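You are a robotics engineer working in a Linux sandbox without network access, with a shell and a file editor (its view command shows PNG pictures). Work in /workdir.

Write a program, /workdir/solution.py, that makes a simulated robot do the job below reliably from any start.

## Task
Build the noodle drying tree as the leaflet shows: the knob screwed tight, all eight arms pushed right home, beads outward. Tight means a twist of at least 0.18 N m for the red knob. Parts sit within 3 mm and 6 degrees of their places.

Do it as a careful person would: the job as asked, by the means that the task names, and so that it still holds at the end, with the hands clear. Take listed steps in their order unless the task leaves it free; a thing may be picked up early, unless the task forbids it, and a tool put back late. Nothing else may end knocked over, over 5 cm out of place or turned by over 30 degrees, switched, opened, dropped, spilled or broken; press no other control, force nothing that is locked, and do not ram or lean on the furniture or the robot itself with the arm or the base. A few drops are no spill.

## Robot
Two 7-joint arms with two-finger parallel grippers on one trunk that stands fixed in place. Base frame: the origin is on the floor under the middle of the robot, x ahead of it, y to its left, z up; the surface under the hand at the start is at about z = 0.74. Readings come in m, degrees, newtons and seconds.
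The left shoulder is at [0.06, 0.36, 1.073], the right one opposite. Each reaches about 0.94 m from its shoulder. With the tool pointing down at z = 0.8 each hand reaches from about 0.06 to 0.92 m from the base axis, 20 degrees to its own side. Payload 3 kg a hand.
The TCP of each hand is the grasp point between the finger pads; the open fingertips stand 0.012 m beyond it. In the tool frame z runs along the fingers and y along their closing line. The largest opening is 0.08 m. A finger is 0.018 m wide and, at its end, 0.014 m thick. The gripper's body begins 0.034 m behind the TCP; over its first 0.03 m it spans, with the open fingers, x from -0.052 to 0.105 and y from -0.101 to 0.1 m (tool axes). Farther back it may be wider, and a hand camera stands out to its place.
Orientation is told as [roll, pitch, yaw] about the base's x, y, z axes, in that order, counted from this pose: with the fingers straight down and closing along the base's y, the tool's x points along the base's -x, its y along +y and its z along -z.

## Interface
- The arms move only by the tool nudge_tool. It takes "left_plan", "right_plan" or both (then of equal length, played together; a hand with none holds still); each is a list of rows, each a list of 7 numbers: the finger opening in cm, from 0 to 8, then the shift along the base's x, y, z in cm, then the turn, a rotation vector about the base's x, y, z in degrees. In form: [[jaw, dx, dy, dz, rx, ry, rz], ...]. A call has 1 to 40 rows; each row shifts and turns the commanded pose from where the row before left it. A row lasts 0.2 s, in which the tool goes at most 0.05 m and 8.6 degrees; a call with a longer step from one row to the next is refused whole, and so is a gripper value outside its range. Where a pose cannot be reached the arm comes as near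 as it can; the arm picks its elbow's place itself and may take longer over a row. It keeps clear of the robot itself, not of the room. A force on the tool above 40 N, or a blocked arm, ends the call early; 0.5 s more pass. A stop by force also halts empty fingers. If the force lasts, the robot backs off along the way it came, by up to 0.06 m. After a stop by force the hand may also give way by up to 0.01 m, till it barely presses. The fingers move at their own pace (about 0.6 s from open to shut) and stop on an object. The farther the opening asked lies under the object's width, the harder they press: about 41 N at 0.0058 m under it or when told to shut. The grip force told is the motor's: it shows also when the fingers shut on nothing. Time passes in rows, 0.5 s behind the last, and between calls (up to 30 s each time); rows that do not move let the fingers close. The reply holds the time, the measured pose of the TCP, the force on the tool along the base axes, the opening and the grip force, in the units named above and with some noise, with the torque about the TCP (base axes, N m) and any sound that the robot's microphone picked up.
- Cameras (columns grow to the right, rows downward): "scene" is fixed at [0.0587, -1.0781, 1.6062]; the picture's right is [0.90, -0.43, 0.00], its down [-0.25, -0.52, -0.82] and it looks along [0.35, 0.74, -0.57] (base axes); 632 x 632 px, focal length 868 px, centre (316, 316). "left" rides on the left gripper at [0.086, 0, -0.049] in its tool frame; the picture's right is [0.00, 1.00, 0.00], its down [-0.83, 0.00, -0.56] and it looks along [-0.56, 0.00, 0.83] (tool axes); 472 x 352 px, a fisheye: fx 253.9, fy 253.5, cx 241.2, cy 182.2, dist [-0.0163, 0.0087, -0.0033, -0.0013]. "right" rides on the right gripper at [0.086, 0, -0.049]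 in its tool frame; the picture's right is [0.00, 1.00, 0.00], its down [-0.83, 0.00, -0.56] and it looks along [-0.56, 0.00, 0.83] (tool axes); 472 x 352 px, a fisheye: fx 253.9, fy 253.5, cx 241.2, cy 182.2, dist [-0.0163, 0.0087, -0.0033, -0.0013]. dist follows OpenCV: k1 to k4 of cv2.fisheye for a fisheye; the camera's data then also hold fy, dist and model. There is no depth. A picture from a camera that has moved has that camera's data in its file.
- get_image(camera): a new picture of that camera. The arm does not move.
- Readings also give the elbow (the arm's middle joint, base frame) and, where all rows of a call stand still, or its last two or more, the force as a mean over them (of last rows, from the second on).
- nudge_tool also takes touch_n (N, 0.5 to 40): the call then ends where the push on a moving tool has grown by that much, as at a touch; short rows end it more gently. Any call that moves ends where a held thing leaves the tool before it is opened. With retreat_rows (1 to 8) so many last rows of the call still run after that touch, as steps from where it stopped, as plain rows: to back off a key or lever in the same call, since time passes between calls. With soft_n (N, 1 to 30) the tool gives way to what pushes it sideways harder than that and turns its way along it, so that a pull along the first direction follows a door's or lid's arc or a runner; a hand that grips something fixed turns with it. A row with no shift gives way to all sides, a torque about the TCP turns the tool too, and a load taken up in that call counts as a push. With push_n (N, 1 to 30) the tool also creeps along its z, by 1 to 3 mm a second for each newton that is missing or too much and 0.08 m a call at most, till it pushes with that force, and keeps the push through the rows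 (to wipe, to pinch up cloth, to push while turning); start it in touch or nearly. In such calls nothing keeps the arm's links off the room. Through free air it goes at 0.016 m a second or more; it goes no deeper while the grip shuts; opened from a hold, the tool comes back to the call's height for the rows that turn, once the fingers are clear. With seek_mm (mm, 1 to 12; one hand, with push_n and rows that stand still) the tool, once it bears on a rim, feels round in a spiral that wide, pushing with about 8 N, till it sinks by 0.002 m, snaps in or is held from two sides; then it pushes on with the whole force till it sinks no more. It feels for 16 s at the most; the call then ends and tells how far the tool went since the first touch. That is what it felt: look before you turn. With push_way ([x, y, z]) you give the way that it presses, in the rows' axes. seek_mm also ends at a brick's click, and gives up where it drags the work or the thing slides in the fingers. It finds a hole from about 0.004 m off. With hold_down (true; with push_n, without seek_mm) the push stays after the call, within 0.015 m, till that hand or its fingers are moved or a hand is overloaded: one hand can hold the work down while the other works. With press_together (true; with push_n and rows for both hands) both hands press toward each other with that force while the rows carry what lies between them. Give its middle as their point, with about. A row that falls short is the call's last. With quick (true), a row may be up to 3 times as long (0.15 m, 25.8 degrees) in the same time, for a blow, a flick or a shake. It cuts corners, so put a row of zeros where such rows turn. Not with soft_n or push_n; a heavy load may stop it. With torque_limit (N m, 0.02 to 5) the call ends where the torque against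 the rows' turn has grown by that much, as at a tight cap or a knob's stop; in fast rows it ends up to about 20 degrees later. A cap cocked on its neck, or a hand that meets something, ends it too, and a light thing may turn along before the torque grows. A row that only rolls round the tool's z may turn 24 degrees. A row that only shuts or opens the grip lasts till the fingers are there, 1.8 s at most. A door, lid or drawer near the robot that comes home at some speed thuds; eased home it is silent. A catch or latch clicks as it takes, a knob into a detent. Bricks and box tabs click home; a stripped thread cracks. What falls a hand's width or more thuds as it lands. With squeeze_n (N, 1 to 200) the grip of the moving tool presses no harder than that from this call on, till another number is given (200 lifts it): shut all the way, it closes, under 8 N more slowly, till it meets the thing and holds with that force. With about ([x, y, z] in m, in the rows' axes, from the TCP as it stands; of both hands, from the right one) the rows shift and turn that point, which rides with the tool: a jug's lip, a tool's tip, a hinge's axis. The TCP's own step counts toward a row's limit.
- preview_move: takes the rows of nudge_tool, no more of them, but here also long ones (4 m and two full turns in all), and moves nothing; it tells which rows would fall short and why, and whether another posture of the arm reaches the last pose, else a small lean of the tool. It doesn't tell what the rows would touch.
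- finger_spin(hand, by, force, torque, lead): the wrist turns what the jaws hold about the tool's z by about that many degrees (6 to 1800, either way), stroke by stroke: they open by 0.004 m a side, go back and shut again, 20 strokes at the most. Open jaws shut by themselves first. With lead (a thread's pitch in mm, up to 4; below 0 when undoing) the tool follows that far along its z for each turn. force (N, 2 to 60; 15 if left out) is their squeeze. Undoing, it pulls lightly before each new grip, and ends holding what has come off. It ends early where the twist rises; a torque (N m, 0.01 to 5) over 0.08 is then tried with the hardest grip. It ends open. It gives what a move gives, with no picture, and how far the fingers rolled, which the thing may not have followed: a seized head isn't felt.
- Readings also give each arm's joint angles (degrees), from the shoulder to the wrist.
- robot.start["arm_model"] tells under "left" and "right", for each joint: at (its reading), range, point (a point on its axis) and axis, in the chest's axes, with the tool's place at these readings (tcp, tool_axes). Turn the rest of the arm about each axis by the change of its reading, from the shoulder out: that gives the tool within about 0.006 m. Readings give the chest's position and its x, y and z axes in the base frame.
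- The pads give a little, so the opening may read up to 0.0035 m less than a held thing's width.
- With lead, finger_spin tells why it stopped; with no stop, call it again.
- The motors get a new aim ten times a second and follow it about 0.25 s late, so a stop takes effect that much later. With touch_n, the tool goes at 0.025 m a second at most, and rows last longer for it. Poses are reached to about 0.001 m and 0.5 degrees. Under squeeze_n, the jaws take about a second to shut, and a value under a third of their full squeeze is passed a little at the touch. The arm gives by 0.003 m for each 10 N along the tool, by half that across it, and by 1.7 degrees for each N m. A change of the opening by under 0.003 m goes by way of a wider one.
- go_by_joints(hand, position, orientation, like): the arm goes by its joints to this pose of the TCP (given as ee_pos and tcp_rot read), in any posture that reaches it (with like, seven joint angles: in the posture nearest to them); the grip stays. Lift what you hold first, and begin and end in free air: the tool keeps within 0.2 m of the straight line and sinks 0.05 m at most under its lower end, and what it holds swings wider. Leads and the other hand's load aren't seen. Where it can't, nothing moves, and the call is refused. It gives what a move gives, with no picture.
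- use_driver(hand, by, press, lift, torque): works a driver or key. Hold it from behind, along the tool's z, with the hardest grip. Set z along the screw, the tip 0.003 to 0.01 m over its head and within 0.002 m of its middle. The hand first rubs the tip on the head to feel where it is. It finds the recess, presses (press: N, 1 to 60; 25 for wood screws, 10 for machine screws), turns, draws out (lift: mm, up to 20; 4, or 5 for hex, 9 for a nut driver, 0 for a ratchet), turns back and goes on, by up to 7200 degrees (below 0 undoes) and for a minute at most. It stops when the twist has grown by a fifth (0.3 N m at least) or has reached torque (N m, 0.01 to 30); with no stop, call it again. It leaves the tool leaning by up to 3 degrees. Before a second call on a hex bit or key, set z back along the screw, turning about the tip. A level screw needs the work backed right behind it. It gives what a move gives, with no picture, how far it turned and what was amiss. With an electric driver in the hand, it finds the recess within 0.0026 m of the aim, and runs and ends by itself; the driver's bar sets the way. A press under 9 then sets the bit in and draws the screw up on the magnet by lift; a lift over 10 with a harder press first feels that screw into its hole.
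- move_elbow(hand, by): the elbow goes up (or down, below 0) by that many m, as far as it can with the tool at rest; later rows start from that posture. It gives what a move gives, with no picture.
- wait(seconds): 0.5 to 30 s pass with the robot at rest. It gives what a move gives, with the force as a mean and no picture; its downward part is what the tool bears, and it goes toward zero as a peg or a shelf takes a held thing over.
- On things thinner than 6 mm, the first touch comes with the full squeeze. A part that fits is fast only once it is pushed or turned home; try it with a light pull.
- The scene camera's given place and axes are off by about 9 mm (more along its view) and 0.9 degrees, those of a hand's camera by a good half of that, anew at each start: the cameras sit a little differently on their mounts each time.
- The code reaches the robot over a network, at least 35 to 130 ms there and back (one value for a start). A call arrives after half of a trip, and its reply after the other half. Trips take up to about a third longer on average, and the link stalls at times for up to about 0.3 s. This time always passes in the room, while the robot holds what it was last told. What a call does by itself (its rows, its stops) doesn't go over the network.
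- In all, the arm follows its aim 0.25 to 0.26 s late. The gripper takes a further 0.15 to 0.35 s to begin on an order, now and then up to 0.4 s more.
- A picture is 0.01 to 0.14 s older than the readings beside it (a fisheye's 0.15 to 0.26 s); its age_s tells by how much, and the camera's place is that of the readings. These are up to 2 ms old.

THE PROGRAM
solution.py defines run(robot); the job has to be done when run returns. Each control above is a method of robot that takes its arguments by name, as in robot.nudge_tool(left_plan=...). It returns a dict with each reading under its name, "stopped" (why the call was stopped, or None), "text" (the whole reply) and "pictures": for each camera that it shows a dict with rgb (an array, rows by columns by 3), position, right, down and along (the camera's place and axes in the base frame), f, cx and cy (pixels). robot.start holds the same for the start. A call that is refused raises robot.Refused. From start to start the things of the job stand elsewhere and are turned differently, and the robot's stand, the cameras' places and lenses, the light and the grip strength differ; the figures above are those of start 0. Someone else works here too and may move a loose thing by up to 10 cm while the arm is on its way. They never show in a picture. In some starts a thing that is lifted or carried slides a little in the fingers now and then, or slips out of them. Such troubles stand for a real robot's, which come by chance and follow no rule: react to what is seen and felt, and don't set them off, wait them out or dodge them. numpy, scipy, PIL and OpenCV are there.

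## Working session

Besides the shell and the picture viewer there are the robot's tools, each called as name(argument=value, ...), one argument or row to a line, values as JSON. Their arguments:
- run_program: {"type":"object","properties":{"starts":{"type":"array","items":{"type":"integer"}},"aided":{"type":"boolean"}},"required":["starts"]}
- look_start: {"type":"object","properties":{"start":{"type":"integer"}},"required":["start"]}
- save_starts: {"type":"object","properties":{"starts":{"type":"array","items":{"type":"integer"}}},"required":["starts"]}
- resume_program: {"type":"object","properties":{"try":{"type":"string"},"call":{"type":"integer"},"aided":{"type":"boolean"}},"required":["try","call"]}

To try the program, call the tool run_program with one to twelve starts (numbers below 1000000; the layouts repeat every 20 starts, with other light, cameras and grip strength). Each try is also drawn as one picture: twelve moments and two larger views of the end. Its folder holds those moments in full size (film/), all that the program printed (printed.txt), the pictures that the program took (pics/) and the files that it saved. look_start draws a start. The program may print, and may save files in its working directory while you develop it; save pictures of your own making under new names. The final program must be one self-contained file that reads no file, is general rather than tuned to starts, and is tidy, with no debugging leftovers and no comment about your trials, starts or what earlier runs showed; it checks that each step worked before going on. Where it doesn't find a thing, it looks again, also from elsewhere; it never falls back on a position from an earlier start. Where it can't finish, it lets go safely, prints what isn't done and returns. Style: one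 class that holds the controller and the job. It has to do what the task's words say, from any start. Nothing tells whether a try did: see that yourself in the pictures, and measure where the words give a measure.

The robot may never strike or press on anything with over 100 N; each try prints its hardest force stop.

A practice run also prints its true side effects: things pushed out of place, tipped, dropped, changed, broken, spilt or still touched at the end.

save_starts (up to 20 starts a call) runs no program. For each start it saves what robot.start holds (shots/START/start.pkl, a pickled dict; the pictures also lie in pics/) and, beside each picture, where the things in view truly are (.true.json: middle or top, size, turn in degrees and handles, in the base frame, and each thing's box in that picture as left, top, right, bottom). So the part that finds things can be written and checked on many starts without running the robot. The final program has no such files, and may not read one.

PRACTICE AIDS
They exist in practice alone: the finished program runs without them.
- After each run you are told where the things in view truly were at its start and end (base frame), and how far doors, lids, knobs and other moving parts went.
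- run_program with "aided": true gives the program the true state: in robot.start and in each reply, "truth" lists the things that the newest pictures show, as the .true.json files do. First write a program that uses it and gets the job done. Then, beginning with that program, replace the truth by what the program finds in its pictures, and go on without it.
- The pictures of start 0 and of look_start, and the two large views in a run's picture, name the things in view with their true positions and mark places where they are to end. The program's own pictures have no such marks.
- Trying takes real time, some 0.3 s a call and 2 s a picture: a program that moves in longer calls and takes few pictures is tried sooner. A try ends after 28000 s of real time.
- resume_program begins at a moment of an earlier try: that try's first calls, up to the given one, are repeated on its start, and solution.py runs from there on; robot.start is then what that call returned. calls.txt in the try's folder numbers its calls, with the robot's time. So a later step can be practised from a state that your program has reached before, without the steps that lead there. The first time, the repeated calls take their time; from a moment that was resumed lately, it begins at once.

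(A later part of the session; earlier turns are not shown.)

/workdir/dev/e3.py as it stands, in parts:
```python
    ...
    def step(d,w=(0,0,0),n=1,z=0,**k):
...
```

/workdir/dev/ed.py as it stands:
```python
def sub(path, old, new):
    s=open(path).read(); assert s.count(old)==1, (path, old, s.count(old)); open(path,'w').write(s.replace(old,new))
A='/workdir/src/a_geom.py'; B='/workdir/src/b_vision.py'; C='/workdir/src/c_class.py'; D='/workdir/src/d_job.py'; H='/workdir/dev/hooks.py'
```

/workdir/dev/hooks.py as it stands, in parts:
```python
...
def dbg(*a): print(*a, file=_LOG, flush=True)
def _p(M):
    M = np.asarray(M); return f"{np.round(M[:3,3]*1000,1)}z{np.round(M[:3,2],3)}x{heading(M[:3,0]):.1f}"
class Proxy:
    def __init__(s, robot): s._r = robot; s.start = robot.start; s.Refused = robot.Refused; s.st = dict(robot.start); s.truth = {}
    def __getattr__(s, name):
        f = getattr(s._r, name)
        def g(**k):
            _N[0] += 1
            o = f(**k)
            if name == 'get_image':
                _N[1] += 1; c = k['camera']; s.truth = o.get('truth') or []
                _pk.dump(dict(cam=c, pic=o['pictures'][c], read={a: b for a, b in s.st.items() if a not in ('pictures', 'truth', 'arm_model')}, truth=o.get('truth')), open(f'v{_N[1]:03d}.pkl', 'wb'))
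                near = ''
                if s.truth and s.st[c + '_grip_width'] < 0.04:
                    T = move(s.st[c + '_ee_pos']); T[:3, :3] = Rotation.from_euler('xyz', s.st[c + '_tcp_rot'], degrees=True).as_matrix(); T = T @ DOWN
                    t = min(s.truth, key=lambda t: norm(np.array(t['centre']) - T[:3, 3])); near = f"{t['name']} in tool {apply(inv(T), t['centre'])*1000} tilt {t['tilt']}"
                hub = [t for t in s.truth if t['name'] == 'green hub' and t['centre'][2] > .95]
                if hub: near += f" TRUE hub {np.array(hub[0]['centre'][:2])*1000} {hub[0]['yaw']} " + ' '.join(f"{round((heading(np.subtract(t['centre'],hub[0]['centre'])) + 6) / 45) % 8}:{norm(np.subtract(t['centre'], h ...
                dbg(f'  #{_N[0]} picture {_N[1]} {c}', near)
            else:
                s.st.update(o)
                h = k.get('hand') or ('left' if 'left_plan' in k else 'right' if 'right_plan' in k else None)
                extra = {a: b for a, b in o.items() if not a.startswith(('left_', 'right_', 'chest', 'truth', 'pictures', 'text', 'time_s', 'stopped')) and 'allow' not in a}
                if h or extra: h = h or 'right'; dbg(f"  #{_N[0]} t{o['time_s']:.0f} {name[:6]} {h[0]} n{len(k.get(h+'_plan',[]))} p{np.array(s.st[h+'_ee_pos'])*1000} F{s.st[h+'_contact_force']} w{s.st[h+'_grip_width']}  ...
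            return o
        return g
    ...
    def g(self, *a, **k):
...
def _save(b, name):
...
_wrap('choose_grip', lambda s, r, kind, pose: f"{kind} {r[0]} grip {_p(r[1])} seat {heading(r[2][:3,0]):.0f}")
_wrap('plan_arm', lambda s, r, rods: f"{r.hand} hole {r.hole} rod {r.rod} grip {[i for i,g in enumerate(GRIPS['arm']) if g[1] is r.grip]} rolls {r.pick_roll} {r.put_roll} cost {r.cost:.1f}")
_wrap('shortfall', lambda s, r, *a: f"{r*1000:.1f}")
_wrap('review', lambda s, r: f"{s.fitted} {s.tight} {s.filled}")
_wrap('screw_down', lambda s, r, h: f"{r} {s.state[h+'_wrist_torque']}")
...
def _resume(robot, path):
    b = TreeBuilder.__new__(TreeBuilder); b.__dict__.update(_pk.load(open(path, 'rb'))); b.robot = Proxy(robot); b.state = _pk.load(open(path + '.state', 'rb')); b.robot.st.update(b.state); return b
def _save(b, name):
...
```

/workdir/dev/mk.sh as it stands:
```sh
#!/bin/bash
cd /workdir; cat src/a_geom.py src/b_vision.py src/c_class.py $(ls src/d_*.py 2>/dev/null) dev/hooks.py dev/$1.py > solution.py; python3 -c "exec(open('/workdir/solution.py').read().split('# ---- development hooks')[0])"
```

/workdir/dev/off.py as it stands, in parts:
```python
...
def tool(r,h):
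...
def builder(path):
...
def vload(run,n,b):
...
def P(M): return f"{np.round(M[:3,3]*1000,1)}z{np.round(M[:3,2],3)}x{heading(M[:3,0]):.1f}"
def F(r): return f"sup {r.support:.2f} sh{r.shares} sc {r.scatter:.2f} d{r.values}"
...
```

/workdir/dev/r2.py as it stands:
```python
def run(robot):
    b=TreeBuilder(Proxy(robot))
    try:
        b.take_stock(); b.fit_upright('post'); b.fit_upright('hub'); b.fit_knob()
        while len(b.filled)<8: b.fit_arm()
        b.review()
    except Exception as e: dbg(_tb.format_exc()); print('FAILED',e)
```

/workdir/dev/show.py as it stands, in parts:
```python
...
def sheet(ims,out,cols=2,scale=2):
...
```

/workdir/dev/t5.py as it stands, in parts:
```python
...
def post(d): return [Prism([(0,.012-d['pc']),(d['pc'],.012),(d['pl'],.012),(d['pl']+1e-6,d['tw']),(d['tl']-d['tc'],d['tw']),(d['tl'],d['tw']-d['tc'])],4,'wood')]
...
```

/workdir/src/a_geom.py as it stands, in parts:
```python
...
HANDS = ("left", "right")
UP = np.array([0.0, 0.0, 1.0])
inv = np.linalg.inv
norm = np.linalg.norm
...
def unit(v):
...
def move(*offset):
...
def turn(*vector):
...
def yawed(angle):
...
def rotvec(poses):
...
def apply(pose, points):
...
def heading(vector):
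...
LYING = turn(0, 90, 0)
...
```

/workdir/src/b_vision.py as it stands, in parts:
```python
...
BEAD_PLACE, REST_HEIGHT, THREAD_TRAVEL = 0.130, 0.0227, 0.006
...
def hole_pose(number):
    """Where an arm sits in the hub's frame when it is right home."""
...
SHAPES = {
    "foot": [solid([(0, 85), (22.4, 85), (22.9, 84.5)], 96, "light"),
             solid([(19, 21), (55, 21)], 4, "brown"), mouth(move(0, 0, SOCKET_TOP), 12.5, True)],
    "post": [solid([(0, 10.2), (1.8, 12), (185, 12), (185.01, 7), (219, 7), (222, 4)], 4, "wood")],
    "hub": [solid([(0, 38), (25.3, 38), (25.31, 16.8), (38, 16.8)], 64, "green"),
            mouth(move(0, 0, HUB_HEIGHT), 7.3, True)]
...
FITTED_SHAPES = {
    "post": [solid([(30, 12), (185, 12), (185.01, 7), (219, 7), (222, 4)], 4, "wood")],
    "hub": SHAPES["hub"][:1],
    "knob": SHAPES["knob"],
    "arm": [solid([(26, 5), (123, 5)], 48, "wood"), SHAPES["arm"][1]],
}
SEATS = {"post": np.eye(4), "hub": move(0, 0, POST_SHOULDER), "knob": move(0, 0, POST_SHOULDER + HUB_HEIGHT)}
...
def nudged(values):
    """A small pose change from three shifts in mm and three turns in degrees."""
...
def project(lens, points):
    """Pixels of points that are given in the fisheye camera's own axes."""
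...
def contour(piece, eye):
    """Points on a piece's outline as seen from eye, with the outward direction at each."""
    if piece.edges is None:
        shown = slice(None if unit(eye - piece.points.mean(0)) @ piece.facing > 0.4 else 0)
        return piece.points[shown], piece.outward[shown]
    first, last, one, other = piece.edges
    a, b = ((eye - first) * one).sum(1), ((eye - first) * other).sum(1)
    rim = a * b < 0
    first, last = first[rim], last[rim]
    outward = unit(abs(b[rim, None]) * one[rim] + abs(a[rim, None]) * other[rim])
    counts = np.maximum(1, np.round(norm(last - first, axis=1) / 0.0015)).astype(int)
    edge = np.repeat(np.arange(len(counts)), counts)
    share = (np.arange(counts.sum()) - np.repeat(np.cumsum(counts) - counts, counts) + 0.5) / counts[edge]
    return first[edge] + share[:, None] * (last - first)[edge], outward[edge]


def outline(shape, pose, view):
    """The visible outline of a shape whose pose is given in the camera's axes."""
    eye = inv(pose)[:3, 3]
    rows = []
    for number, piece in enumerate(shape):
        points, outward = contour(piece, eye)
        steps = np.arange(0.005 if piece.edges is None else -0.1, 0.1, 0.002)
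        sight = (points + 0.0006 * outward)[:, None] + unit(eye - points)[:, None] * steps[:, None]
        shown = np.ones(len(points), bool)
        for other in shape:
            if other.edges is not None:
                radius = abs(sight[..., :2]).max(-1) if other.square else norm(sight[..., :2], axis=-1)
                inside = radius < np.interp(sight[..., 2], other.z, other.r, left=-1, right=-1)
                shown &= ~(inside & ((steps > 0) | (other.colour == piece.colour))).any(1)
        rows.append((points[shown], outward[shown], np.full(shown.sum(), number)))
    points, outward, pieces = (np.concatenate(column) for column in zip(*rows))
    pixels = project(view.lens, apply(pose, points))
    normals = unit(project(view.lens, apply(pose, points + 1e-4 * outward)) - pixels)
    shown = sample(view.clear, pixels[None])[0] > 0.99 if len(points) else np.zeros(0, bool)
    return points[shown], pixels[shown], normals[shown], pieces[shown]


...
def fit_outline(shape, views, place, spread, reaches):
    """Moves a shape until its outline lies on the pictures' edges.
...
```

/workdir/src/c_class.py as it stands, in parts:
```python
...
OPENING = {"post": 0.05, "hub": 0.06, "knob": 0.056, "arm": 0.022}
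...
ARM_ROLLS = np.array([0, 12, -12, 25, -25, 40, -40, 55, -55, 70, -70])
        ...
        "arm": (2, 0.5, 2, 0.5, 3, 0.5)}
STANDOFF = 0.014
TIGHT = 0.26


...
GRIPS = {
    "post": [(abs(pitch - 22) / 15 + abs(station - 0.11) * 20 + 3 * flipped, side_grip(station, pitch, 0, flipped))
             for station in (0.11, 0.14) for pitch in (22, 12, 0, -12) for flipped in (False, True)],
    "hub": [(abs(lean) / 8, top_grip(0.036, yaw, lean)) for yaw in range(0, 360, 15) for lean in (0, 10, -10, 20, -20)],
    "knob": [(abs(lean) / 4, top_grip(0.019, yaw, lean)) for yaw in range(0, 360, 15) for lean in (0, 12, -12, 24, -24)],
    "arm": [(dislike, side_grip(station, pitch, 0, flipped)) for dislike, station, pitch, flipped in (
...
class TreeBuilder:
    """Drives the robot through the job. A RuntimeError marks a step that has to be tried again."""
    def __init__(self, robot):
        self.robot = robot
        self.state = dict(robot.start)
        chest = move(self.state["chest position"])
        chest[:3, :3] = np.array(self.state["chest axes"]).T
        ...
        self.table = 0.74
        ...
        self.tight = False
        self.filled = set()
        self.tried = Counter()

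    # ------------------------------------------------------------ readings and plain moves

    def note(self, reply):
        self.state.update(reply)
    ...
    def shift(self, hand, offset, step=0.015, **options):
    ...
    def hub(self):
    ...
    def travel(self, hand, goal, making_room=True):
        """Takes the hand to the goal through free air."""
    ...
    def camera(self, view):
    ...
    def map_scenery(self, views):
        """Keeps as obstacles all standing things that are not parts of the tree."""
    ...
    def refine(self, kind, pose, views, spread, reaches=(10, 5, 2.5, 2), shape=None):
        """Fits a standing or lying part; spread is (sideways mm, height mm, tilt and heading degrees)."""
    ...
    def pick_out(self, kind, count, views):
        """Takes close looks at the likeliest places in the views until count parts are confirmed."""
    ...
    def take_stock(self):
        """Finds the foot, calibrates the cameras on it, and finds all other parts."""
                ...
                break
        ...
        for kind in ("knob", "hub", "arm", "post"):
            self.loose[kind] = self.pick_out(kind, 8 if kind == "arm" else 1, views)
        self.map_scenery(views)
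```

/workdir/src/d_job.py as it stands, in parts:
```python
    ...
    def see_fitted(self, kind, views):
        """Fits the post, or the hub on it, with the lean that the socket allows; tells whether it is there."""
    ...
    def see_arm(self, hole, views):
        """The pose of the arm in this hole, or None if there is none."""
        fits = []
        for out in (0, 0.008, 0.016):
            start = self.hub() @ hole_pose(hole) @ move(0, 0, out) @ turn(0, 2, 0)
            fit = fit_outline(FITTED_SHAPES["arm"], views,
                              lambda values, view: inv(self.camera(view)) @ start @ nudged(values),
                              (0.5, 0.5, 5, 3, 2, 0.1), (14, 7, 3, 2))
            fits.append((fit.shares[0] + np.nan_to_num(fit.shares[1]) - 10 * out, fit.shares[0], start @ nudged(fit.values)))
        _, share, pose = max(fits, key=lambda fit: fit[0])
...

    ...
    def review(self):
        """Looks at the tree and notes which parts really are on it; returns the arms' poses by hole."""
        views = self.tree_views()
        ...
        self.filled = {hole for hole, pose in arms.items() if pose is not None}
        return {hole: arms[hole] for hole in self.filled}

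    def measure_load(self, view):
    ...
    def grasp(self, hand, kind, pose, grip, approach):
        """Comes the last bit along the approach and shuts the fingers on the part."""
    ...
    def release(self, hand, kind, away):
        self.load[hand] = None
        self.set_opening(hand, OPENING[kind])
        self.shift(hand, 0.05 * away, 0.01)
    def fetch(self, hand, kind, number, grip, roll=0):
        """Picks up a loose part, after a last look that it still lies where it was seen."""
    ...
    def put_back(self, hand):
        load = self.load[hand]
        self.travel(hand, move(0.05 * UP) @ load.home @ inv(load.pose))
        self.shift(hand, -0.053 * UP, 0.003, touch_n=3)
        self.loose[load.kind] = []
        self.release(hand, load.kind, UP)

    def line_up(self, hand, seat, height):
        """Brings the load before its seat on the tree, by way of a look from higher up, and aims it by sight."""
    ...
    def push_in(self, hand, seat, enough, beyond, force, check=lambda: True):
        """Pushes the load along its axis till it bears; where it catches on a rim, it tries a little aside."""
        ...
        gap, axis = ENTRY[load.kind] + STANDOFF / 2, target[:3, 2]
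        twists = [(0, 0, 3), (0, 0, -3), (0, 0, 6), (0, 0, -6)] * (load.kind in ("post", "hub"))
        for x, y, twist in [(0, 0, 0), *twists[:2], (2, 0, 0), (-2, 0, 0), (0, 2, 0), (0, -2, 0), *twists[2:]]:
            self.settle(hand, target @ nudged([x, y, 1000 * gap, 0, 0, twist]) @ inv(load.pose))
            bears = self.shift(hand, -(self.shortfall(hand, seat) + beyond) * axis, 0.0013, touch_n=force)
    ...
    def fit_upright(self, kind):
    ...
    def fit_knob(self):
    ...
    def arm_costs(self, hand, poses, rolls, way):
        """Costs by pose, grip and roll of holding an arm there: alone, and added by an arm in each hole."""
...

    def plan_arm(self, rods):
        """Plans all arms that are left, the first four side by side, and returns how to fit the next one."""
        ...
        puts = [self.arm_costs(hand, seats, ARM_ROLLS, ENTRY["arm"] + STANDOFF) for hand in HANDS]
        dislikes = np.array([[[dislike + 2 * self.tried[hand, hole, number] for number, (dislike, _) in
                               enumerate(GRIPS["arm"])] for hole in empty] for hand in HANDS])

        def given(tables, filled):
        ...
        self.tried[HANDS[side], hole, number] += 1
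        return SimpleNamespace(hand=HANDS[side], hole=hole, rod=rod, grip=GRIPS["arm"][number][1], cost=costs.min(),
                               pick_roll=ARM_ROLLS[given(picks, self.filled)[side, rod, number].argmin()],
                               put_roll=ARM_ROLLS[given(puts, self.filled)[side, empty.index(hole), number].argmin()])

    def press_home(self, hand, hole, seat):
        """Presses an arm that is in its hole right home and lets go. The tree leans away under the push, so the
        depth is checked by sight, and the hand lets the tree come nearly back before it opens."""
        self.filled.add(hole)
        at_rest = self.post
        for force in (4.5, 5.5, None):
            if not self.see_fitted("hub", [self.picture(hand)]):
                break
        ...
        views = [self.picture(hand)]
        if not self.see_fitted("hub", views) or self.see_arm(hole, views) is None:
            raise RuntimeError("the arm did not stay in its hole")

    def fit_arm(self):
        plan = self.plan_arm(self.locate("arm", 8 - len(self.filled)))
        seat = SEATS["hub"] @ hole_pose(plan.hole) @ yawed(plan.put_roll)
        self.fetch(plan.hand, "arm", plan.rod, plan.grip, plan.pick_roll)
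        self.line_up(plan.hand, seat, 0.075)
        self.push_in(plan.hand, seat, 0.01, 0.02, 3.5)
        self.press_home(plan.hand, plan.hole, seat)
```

View /workdir/dev/a.png

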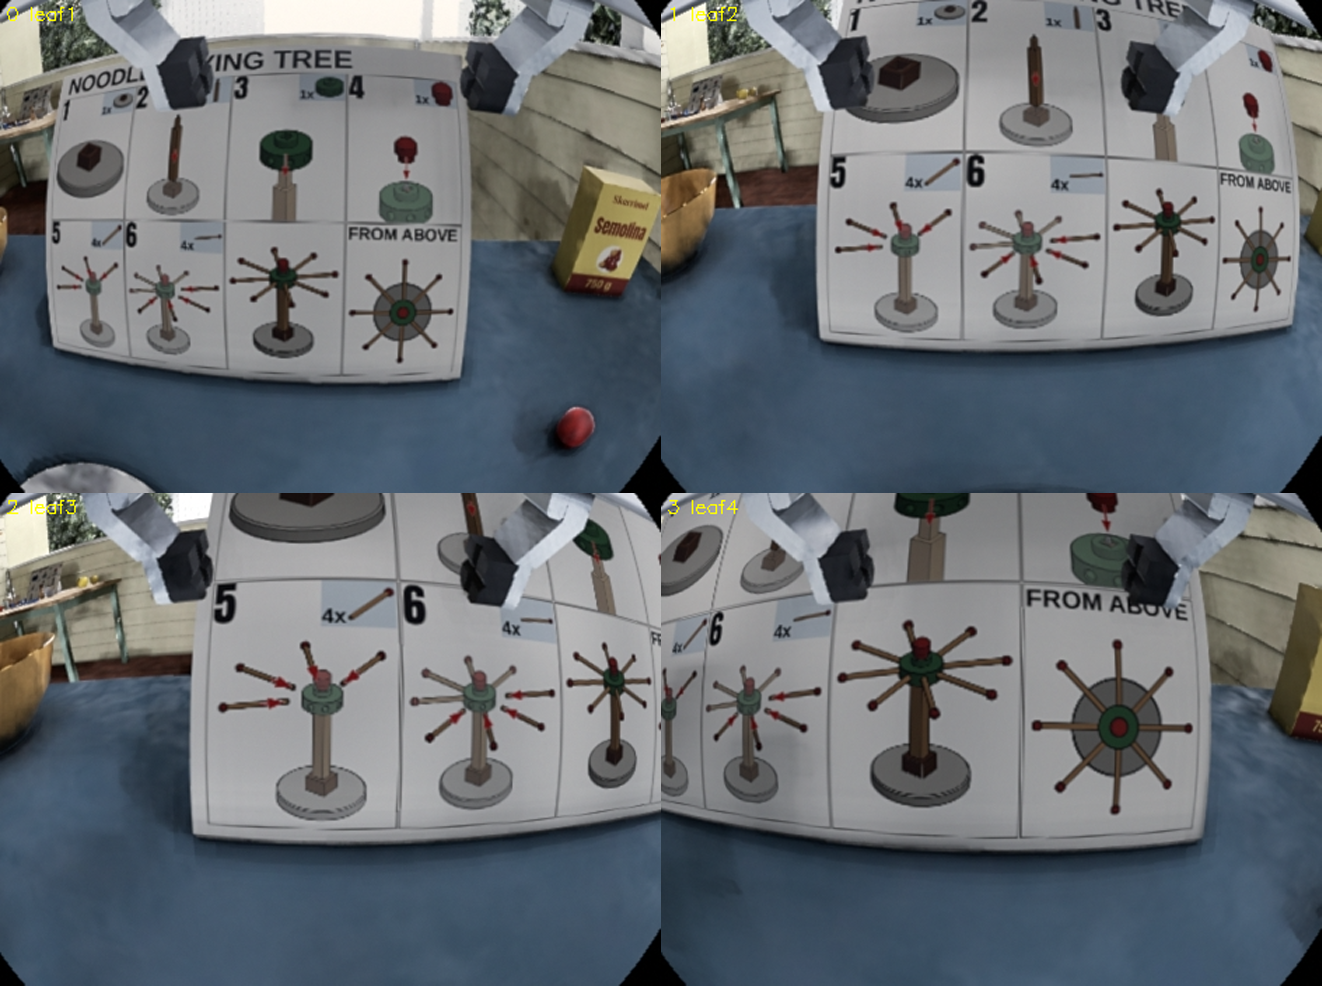

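```bash
cd /workdir; cat > dev/bd.py <<'E'
exec(open('/workdir/dev/off.py').read())
run='021_start0'; b=builder(f'runs/{run}/arm8.pkl'); ims=[]
for n in (1,6,11,16,22,27):
    v=vload(run,n,b); t=[t for t in v.raw['truth'] if t['name']=='drying arm']
    t=min(t,key=lambda t:norm(np.array(t['centre'])-v.tool[:3,3]))
    pose=move(t['centre'])@yawed(t['yaw']+90)@LYING@move(0,0,-.069)
    fit=b.refine('arm',pose,[v],(2,.2,.1,2),(8,4,2.5,2)); print(n,F(fit))
    c=inv(b.camera(v))@fit.pose
    q=project(v.lens,apply(c,np.array([[0,0,.13]])))[0]
    im=(255*(np.clip(v.rgb,0,255)/255)**.7).astype(np.uint8); S=6; h=28
    x0,y0=int(q[0])-h,int(q[1])-h
    im=np.pad(im,((h,h),(h,h),(0,0)))[y0+h:y0+3*h,x0+h:x0+3*h]
    im=cv2.resize(im,None,fx=S,fy=S,interpolation=cv2.INTER_CUBIC)
    for p in outline(SHAPES['arm'],c,v)[1]: cv2.circle(im,tuple(np.round((p-[x0,y0]+.5)*S).astype(int).tolist()),1,(255,255,0),-1)
    ims.append(im)
import pickle
L=pickle.load(open('runs/003_start0/log.pkl','rb'))
for l in L:
    if l['tag']=='rest': ims.append(cv2.resize(l['pic']['rgb'],(450,336)))
sheet(ims,'dev/a.png',4,.9)
E
python3 dev/bd.py
```

```text
1 sup 0.91 sh[0.92 0.83] sc 0.21 d[ 0.11  0.55  0.04  0.   -0.01 -0.17]
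6 sup 0.91 sh[0.93 0.77] sc 0.35 d[ 0.27  0.06  0.03  0.   -0.   -0.17]
11 sup 0.90 sh[0.93 0.74] sc 0.26 d[-0.05  0.22  0.01 -0.    0.   -0.07]
16 sup 0.93 sh[0.93 0.94] sc 0.17 d[-0.14 -0.06 -0.02  0.    0.01 -0.42]
22 sup 0.91 sh[0.91 0.94] sc 0.20 d[-0.31 -0.3   0.    0.    0.   -0.28]
27 sup 0.94 sh[0.94 1.  ] sc 0.22 d[-0.51  0.27 -0.01  0.    0.   -0.4 ]
```

View /workdir/dev/a.png

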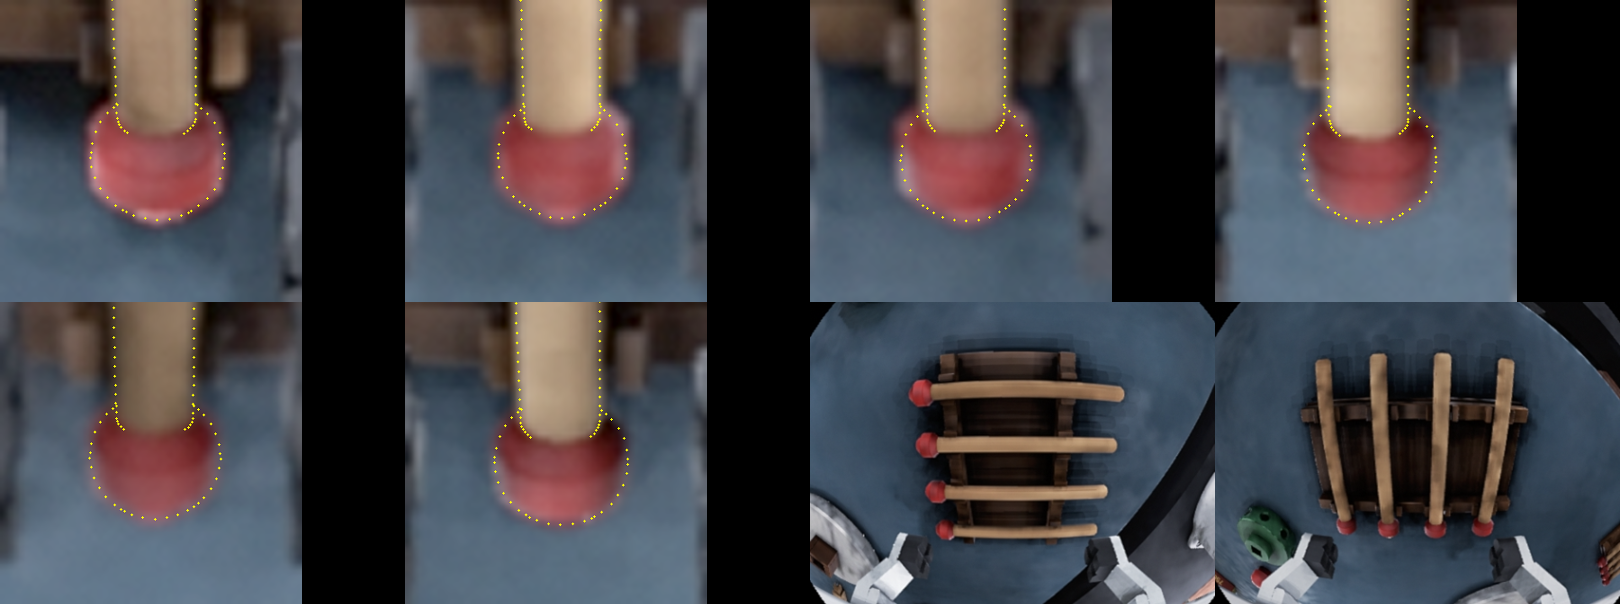

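```bash
cd /workdir; cat > /tmp/e.py <<'E'
exec(open('/workdir/dev/ed.py').read())
sub(B,'''    """Points on a piece's outline as seen from eye, with the outward direction at each."""
    if piece.edges is None:
        shown = slice(None if unit(eye - piece.points.mean(0)) @ piece.facing > 0.4 else 0)
        return piece.points[shown], piece.outward[shown]
''','''    """Points on a piece's outline as seen from eye, with the outward direction across the line of sight at each."""
    if piece.edges is None:
        shown = slice(None if unit(eye - piece.points.mean(0)) @ piece.facing > 0.4 else 0)
        outward = unit(np.cross(np.cross(piece.facing, piece.outward), eye - piece.points))
        return piece.points[shown], outward[shown]
''')
sub(B,'''    normals = unit(project(view.lens, apply(pose, points + 1e-4 * outward)) - pixels)
''','''    along = project(view.lens, apply(pose, points + 1e-4 * unit(np.cross(outward, eye - points)))) - pixels
    normals = unit(along[:, ::-1] * [1, -1])
''')
E
python3 /tmp/e.py; cat > dev/bd.py <<'E'
exec(open('/workdir/dev/off.py').read())
run='021_start0'; b=builder(f'runs/{run}/arm8.pkl'); ims=[]
vs=[vload(run,n,b) for n in (42,43,44,45)]
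v=vs[0]; c=inv(b.camera(v))@b.hub()
for sh in (SHAPES['hub'][:1],SHAPES['hub'][1:]):
  pts,px,nr,pc=outline(sh,c,v); print(((px-px.mean(0))*nr).sum(1).mean())
print(b.see_fitted('hub',vs),P(b.hub()))
print('true 0:-0.4 1:-.5 2:-.5 3:.7 4:.3 5:1.0 6:.4 7:.1')
for h in range(8):
    p=b.see_arm(h,vs); d=inv(b.hub()@hole_pose(h))@p
    bead=move(0,0,BEAD_PLACE)
    out=[]
    for V in [vs]+[[v] for v in vs]:
        f=fit_outline(SHAPES['arm'][1:],V,lambda x,v:inv(b.camera(v))@p@nudged(x),(.5,2,4,.01,.01,.01),(5,3,2))
        out.append(f"{d[2,3]*1000+f.values[2]:.1f}({f.support:.1f})")
    print(h,f"{d[2,3]*1000:.1f}",rotvec(d),*out)
E
python3 dev/bd.py
```

```text
47.03034882514608
8.183405519778123
True [530.6 -43.5 949.6]z[-0. -0.  1.]x-5.0
true 0:-0.4 1:-.5 2:-.5 3:.7 4:.3 5:1.0 6:.4 7:.1
0 -1.7 [ 2.21  1.64 -0.04] -1.7(0.7) -1.7(0.0) -2.0(0.8) -1.9(0.7) -0.7(0.8)
1 -0.6 [ 1.25  1.94 -0.02] -0.6(0.7) -0.5(0.8) -1.1(0.6) -0.7(0.7) -0.7(0.8)
2 -0.8 [ 1.41  2.02 -0.02] -0.5(0.8) -1.4(0.8) -0.2(0.8) -0.7(0.8) -0.9(0.9)
3 -2.4 [ 0.4   1.13 -0.01] -2.0(0.7) -2.5(0.8) -2.4(0.0) -1.9(0.8) -2.7(0.8)
4 -0.2 [ 0.02  1.76 -0.  ] -0.3(0.8) -1.1(0.9) -0.3(0.8) -0.3(0.8) -0.2(0.8)
5 -0.6 [ 1.89  1.73 -0.03] -0.6(0.7) 0.3(0.7) -1.1(0.8) -0.9(0.8) -0.4(0.8)
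6 -1.0 [ 0.12  1.68 -0.  ] -0.8(0.7) -0.9(0.7) -1.0(0.8) -0.9(0.8) -0.7(0.6)
7 -0.7 [-0.12  1.78  0.  ] -0.8(0.7) -0.4(0.7) -1.9(0.9) -1.1(0.8) -0.7(0.8)
```

```bash
cd /workdir; cat > /tmp/e.py <<'E'
exec(open('/workdir/dev/ed.py').read())
sub(D,'''        for out in (0, 0.008, 0.016):
            start = self.hub() @ hole_pose(hole) @ move(0, 0, out) @ turn(0, 2, 0)
            fit = fit_outline(FITTED_SHAPES["arm"], views,
                              lambda values, view: inv(self.camera(view)) @ start @ nudged(values),
                              (0.5, 0.5, 5, 3, 2, 0.1), (14, 7, 3, 2))
''','''        for out, droop, play in ((0, 1.8, 0.03), (0.008, 2.7, 1), (0.016, 5, 2)):
            start = self.hub() @ hole_pose(hole) @ move(0, 0, out) @ turn(0, droop, 0)
            fit = fit_outline(FITTED_SHAPES["arm"], views,
                              lambda values, view: inv(self.camera(view)) @ start @ nudged(values),
                              (2 * play, 0.5, 5, 3, play, 0.1), (14, 7, 3, 2))
''')
E
python3 /tmp/e.py; python3 dev/bd.py
```

```text
47.03034882514608
8.183405519778123
True [530.6 -43.5 949.6]z[-0. -0.  1.]x-5.0
true 0:-0.4 1:-.5 2:-.5 3:.7 4:.3 5:1.0 6:.4 7:.1
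0 -1.3 [ 2.2   1.8  -0.04] -1.3(0.7) -1.3(0.0) -1.3(0.8) -1.4(0.7) -0.4(0.8)
1 -0.6 [ 1.29  1.8  -0.02] -0.6(0.7) -0.5(0.8) -1.1(0.6) -0.7(0.7) -0.7(0.8)
2 -0.8 [ 1.38  1.8  -0.02] -0.6(0.8) -1.4(0.8) -0.3(0.8) -0.7(0.8) -1.0(0.9)
3 -0.7 [ 0.35  1.8  -0.01] -0.8(0.8) -0.3(0.8) -0.7(0.0) -0.8(0.8) -0.9(0.8)
4 -0.2 [ 0.04  1.8  -0.  ] -0.3(0.8) -0.7(0.9) -0.2(0.8) -0.1(0.8) 0.0(0.8)
5 -0.5 [ 1.86  1.79 -0.03] -0.4(0.8) 1.1(0.7) -0.6(0.8) -0.7(0.8) -0.1(0.8)
6 -0.7 [ 0.14  1.79 -0.  ] -0.5(0.7) -0.4(0.7) -0.3(0.8) -0.6(0.8) -0.5(0.6)
7 -0.5 [ 0.03  1.8  -0.  ] -0.6(0.8) -0.2(0.7) -1.1(0.9) -0.8(0.8) -0.5(0.8)
```

```bash
cd /workdir; cat > /tmp/e.py <<'E'
exec(open('/workdir/dev/ed.py').read())
sub(C,'''STANDOFF = 0.014
TIGHT = 0.26
''','''# Where to aim a part, in turn, until it goes on: mm along its x and y and degrees of twist. An arm's x points
# down; it is aimed a little high, since the tree yields upward but not downward.
SIDESTEPS = [(2, 0, 0), (-2, 0, 0), (0, 2, 0), (0, -2, 0)]
SQUARE_AIMS = [(0, 0, 0), (0, 0, 3), (0, 0, -3), *SIDESTEPS, (0, 0, 6), (0, 0, -6)]
AIMS = {"post": SQUARE_AIMS, "hub": SQUARE_AIMS, "knob": [(0, 0, 0), *SIDESTEPS],
        "arm": [(-0.7, 0, 0), (-2.5, 0, 0), (-0.7, 2.5, 0), (-0.7, -2.5, 0), (1.5, 0, 0), (-4.5, 0, 0)]}
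STANDOFF = 0.014
TIGHT = 0.26
MOST_STEPS = 90
''')
sub(C,'''        self.filled = set()
        self.tried = Counter()
''','''        self.filled = set()
        self.proud = {}
        self.calibrated = False
        self.doubtful = False
        self.tried = Counter()
''')
sub(C,'''            self.load[hand] = None
            raise RuntimeError(f"the {load.kind} slipped''','''            self.load[hand], self.loose[load.kind] = None, []
            raise RuntimeError(f"the {load.kind} slipped''')
sub(C,'''            self.loose[kind] = self.pick_out(kind, 8 if kind == "arm" else 1, views)
        self.map_scenery(views)
''','''            self.loose[kind] = self.pick_out(kind, 8 if kind == "arm" else 1, views)
        self.map_scenery(views)
        self.calibrated, self.doubtful = True, False
''')
sub(D,'''        """Looks at the tree and notes which parts really are on it; returns the arms' poses by hole."""''',
'''        """Looks at the tree and notes which parts really are on it, and which arms are not right home."""''')
sub(D,'''        return {hole: arms[hole] for hole in self.filled}
''','''        self.proud = {hole: arms[hole] for hole in self.filled
                      if (inv(self.hub() @ hole_pose(hole)) @ arms[hole])[2, 3] > 0.0013}
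        self.doubtful = False
''')
sub(D,'''        twists = [(0, 0, 3), (0, 0, -3), (0, 0, 6), (0, 0, -6)] * (load.kind in ("post", "hub"))
        for x, y, twist in [(0, 0, 0), *twists[:2], (2, 0, 0), (-2, 0, 0), (0, 2, 0), (0, -2, 0), *twists[2:]]:
''','''        for x, y, twist in AIMS[load.kind]:
''')
sub(D,'''        return SimpleNamespace(hand=HANDS[side], hole=hole, rod=rod, grip=GRIPS["arm"][number][1], cost=costs.min(),
                               pick_roll=ARM_ROLLS[given(picks, self.filled)[side, rod, number].argmin()],
                               put_roll=ARM_ROLLS[given(puts, self.filled)[side, empty.index(hole), number].argmin()])

    def press_home(self, hand, hole, seat):''','''        pick_roll = ARM_ROLLS[given(picks, self.filled)[side, rod, number].argmin()]
        put_roll = ARM_ROLLS[given(puts, self.filled)[side, empty.index(hole), number].argmin()]
        return SimpleNamespace(hand=HANDS[side], hole=hole, rod=rod, roll=pick_roll - put_roll, cost=costs.min(),
                               grip=yawed(put_roll) @ GRIPS["arm"][number][1])

    def press_home(self, hand, hole):''')
sub(D,'''        self.filled.add(hole)
        at_rest = self.post
''','''        self.filled.add(hole)
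        self.load[hand].home = None
        at_rest, seat = self.post, SEATS["hub"] @ hole_pose(hole)
''')
sub(D,'''        if not self.see_fitted("hub", views) or self.see_arm(hole, views) is None:
            raise RuntimeError("the arm did not stay in its hole")
''','''        if not self.see_fitted("hub", views) or self.see_arm(hole, views) is None:
            raise RuntimeError("the arm did not stay in its hole")
        self.doubtful = len(self.filled) == 8
''')
sub(D,'''        seat = SEATS["hub"] @ hole_pose(plan.hole) @ yawed(plan.put_roll)
        self.fetch(plan.hand, "arm", plan.rod, plan.grip, plan.pick_roll)
        self.line_up(plan.hand, seat, 0.075)
        self.push_in(plan.hand, seat, 0.01, 0.02, 3.5)
        self.press_home(plan.hand, plan.hole, seat)
''','''        seat = SEATS["hub"] @ hole_pose(plan.hole)
        self.fetch(plan.hand, "arm", plan.rod, plan.grip, plan.roll)
        self.line_up(plan.hand, seat, 0.075)
        self.push_in(plan.hand, seat, 0.01, 0.02, 3.5)
        self.press_home(plan.hand, plan.hole)

    def press_again(self):
        """Takes hold of an arm that stands proud in its hole and presses it home."""
        hole, pose = self.proud.popitem()
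        tables = [self.arm_costs(hand, [pose], ARM_ROLLS, STANDOFF) for hand in HANDS]
        costs = np.array([alone[0] + beside[list(self.filled - {hole}), 0].sum(0) for alone, beside in tables])
        costs += self.arm_dislikes([hole])[:, 0, :, None]
        side, number, roll = np.unravel_index(costs.argmin(), costs.shape)
        hand, grip = HANDS[side], yawed(ARM_ROLLS[roll]) @ GRIPS["arm"][number][1]
        self.tried[hand, hole, number] += 1
        back = -(pose @ grip)[:3, 2]
        self.opening[hand] = OPENING["arm"]
        self.travel(hand, move(0.05 * back) @ pose @ grip)
        self.grasp(hand, "arm", pose, grip, back)
        self.press_home(hand, hole)

    # ------------------------------------------------------------ the whole job

    def left_to_do(self):
        items = [f"the {kind} is not on" for kind in SEATS if kind not in self.fitted]
        items += ["the knob is not tight"] * (not self.tight)
        items += [f"{8 - len(self.filled)} of the arms are not in"] * (len(self.filled) < 8)
        items += [f"{len(self.proud)} of the arms are not right home"] * bool(self.proud)
        return items + ["the tree is not checked"] * self.doubtful

    def next_step(self):
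        holding = [hand for hand in HANDS if self.load[hand]]
        if holding:
            self.put_back(holding[0])
        elif not self.calibrated:
            self.take_stock()
        elif self.doubtful:
            self.review()
        elif len(self.fitted) < 2:
            self.fit_upright("hub" if self.fitted else "post")
        elif not self.tight:
            self.fit_knob()
        elif self.proud:
            self.press_again()
        else:
            self.fit_arm()

    def attempt(self, step, *arguments):
        try:
            step(*arguments)
        except (RuntimeError, self.robot.Refused) as setback:
            print(f"Setback: {setback}")
            self.doubtful = True

    def build(self):
        """Works step by step; after any setback it puts down what it holds and looks how far the tree really is."""
        for _ in range(MOST_STEPS):
            if not self.left_to_do():
                break
            self.attempt(self.next_step)
        undone = self.left_to_do()
        for hand in HANDS:
            if self.load[hand]:
                self.attempt(self.put_back, hand)
            self.attempt(self.park, hand)
        print("Not done: " + "; ".join(undone) if undone else "The drying tree is built.")
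''')
sub(D,'''        dislikes = np.array([[[dislike + 2 * self.tried[hand, hole, number] for number, (dislike, _) in
                               enumerate(GRIPS["arm"])] for hole in empty] for hand in HANDS])
''','''        dislikes = self.arm_dislikes(empty)
''')
sub(D,'''    def plan_arm(self, rods):''','''    def arm_dislikes(self, holes):
        """Dislike by hand, hole and grip; it grows with each try."""
        return np.array([[[dislike + 2 * self.tried[hand, hole, number]
                           for number, (dislike, _) in enumerate(GRIPS["arm"])] for hole in holes] for hand in HANDS])

    def plan_arm(self, rods):''')
sub(D,'''        load = self.load[hand]
        self.travel(hand, move(0.05 * UP) @ load.home @ inv(load.pose))
        self.shift(hand, -0.053 * UP, 0.003, touch_n=3)
        self.loose[load.kind] = []
        self.release(hand, load.kind, UP)
''','''        """Lays the load down where it came from; one that already sits in the tree is only let go."""
        load = self.load[hand]
        if load.home is None:
            return self.release(hand, load.kind, -self.aim[hand][:3, 2])
        self.travel(hand, move(0.05 * UP) @ load.home @ inv(load.pose))
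        self.shift(hand, -0.058 * UP, 0.003, touch_n=3)
        self.loose[load.kind] = []
        return self.release(hand, load.kind, UP)
''')
sub(H,'''grip {[i for i,g in enumerate(GRIPS['arm']) if g[1] is r.grip]} rolls {r.pick_roll} {r.put_roll} cost''','''grip {_p(r.grip)} roll {r.roll} cost''')
sub(H,'''f"{s.fitted} {s.tight} {s.filled}")''','''f"{s.fitted} {s.tight} {s.filled} proud {list(s.proud)}")''')
sub(H,'''{round((heading(np.subtract(t['centre'],hub[0]['centre'])) + 6) / 45) % 8}''','''{round((heading(np.subtract(t['centre'],hub[0]['centre'])) - _yaw()) / 45) % 8}''')
sub(H,'''class Proxy:''','''_B = [None]
def _yaw(): return heading(_B[0].post[:3, 0]) if _B[0] is not None and _B[0].post is not None else 0
class Proxy:''')
sub(H,'''b.robot.st.update(b.state); return b''','''b.robot.st.update(b.state); _B[0] = b; return b''')
open(H,'a').write('''
_at = TreeBuilder.attempt
_S = []
def _attempt(s, step, *a):
    _B[0] = s
    _save(s, f'step{_N[0]:04d}'); dbg(f'STEP call {_N[0]} t{s.state["time_s"]:.0f}')
    try: step(*a)
    except (RuntimeError, s.robot.Refused) as e:
        dbg('SETBACK', repr(e), [f.name for f in _tb.extract_tb(e.__traceback__) if f.name not in ('g', '_attempt', 'next_step')]); s.doubtful = True
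        _S.append(f'#{_N[0]} {str(e)[:70]}')
        if len(_S) > _LIMIT: raise KeyboardInterrupt
TreeBuilder.attempt = _attempt
_LIMIT = 6
def _go(b):
    try: b.build()
    except KeyboardInterrupt: print('GAVE UP', b.left_to_do())
    except Exception as e: dbg(_tb.format_exc()); print('CRASH', repr(e))
    print(*_S, sep=' | '); dbg('END', _tm.process_time())
''')
open('/workdir/dev/r2.py','w').write('''def run(robot):
    _go(TreeBuilder(Proxy(robot)))
''')
E
python3 /tmp/e.py; dev/mk.sh r2; df -h /workdir | tail -1; du -sh runs
```

```text
/dev/vda        252G  1.9G   80G   3% /
464M	runs
```

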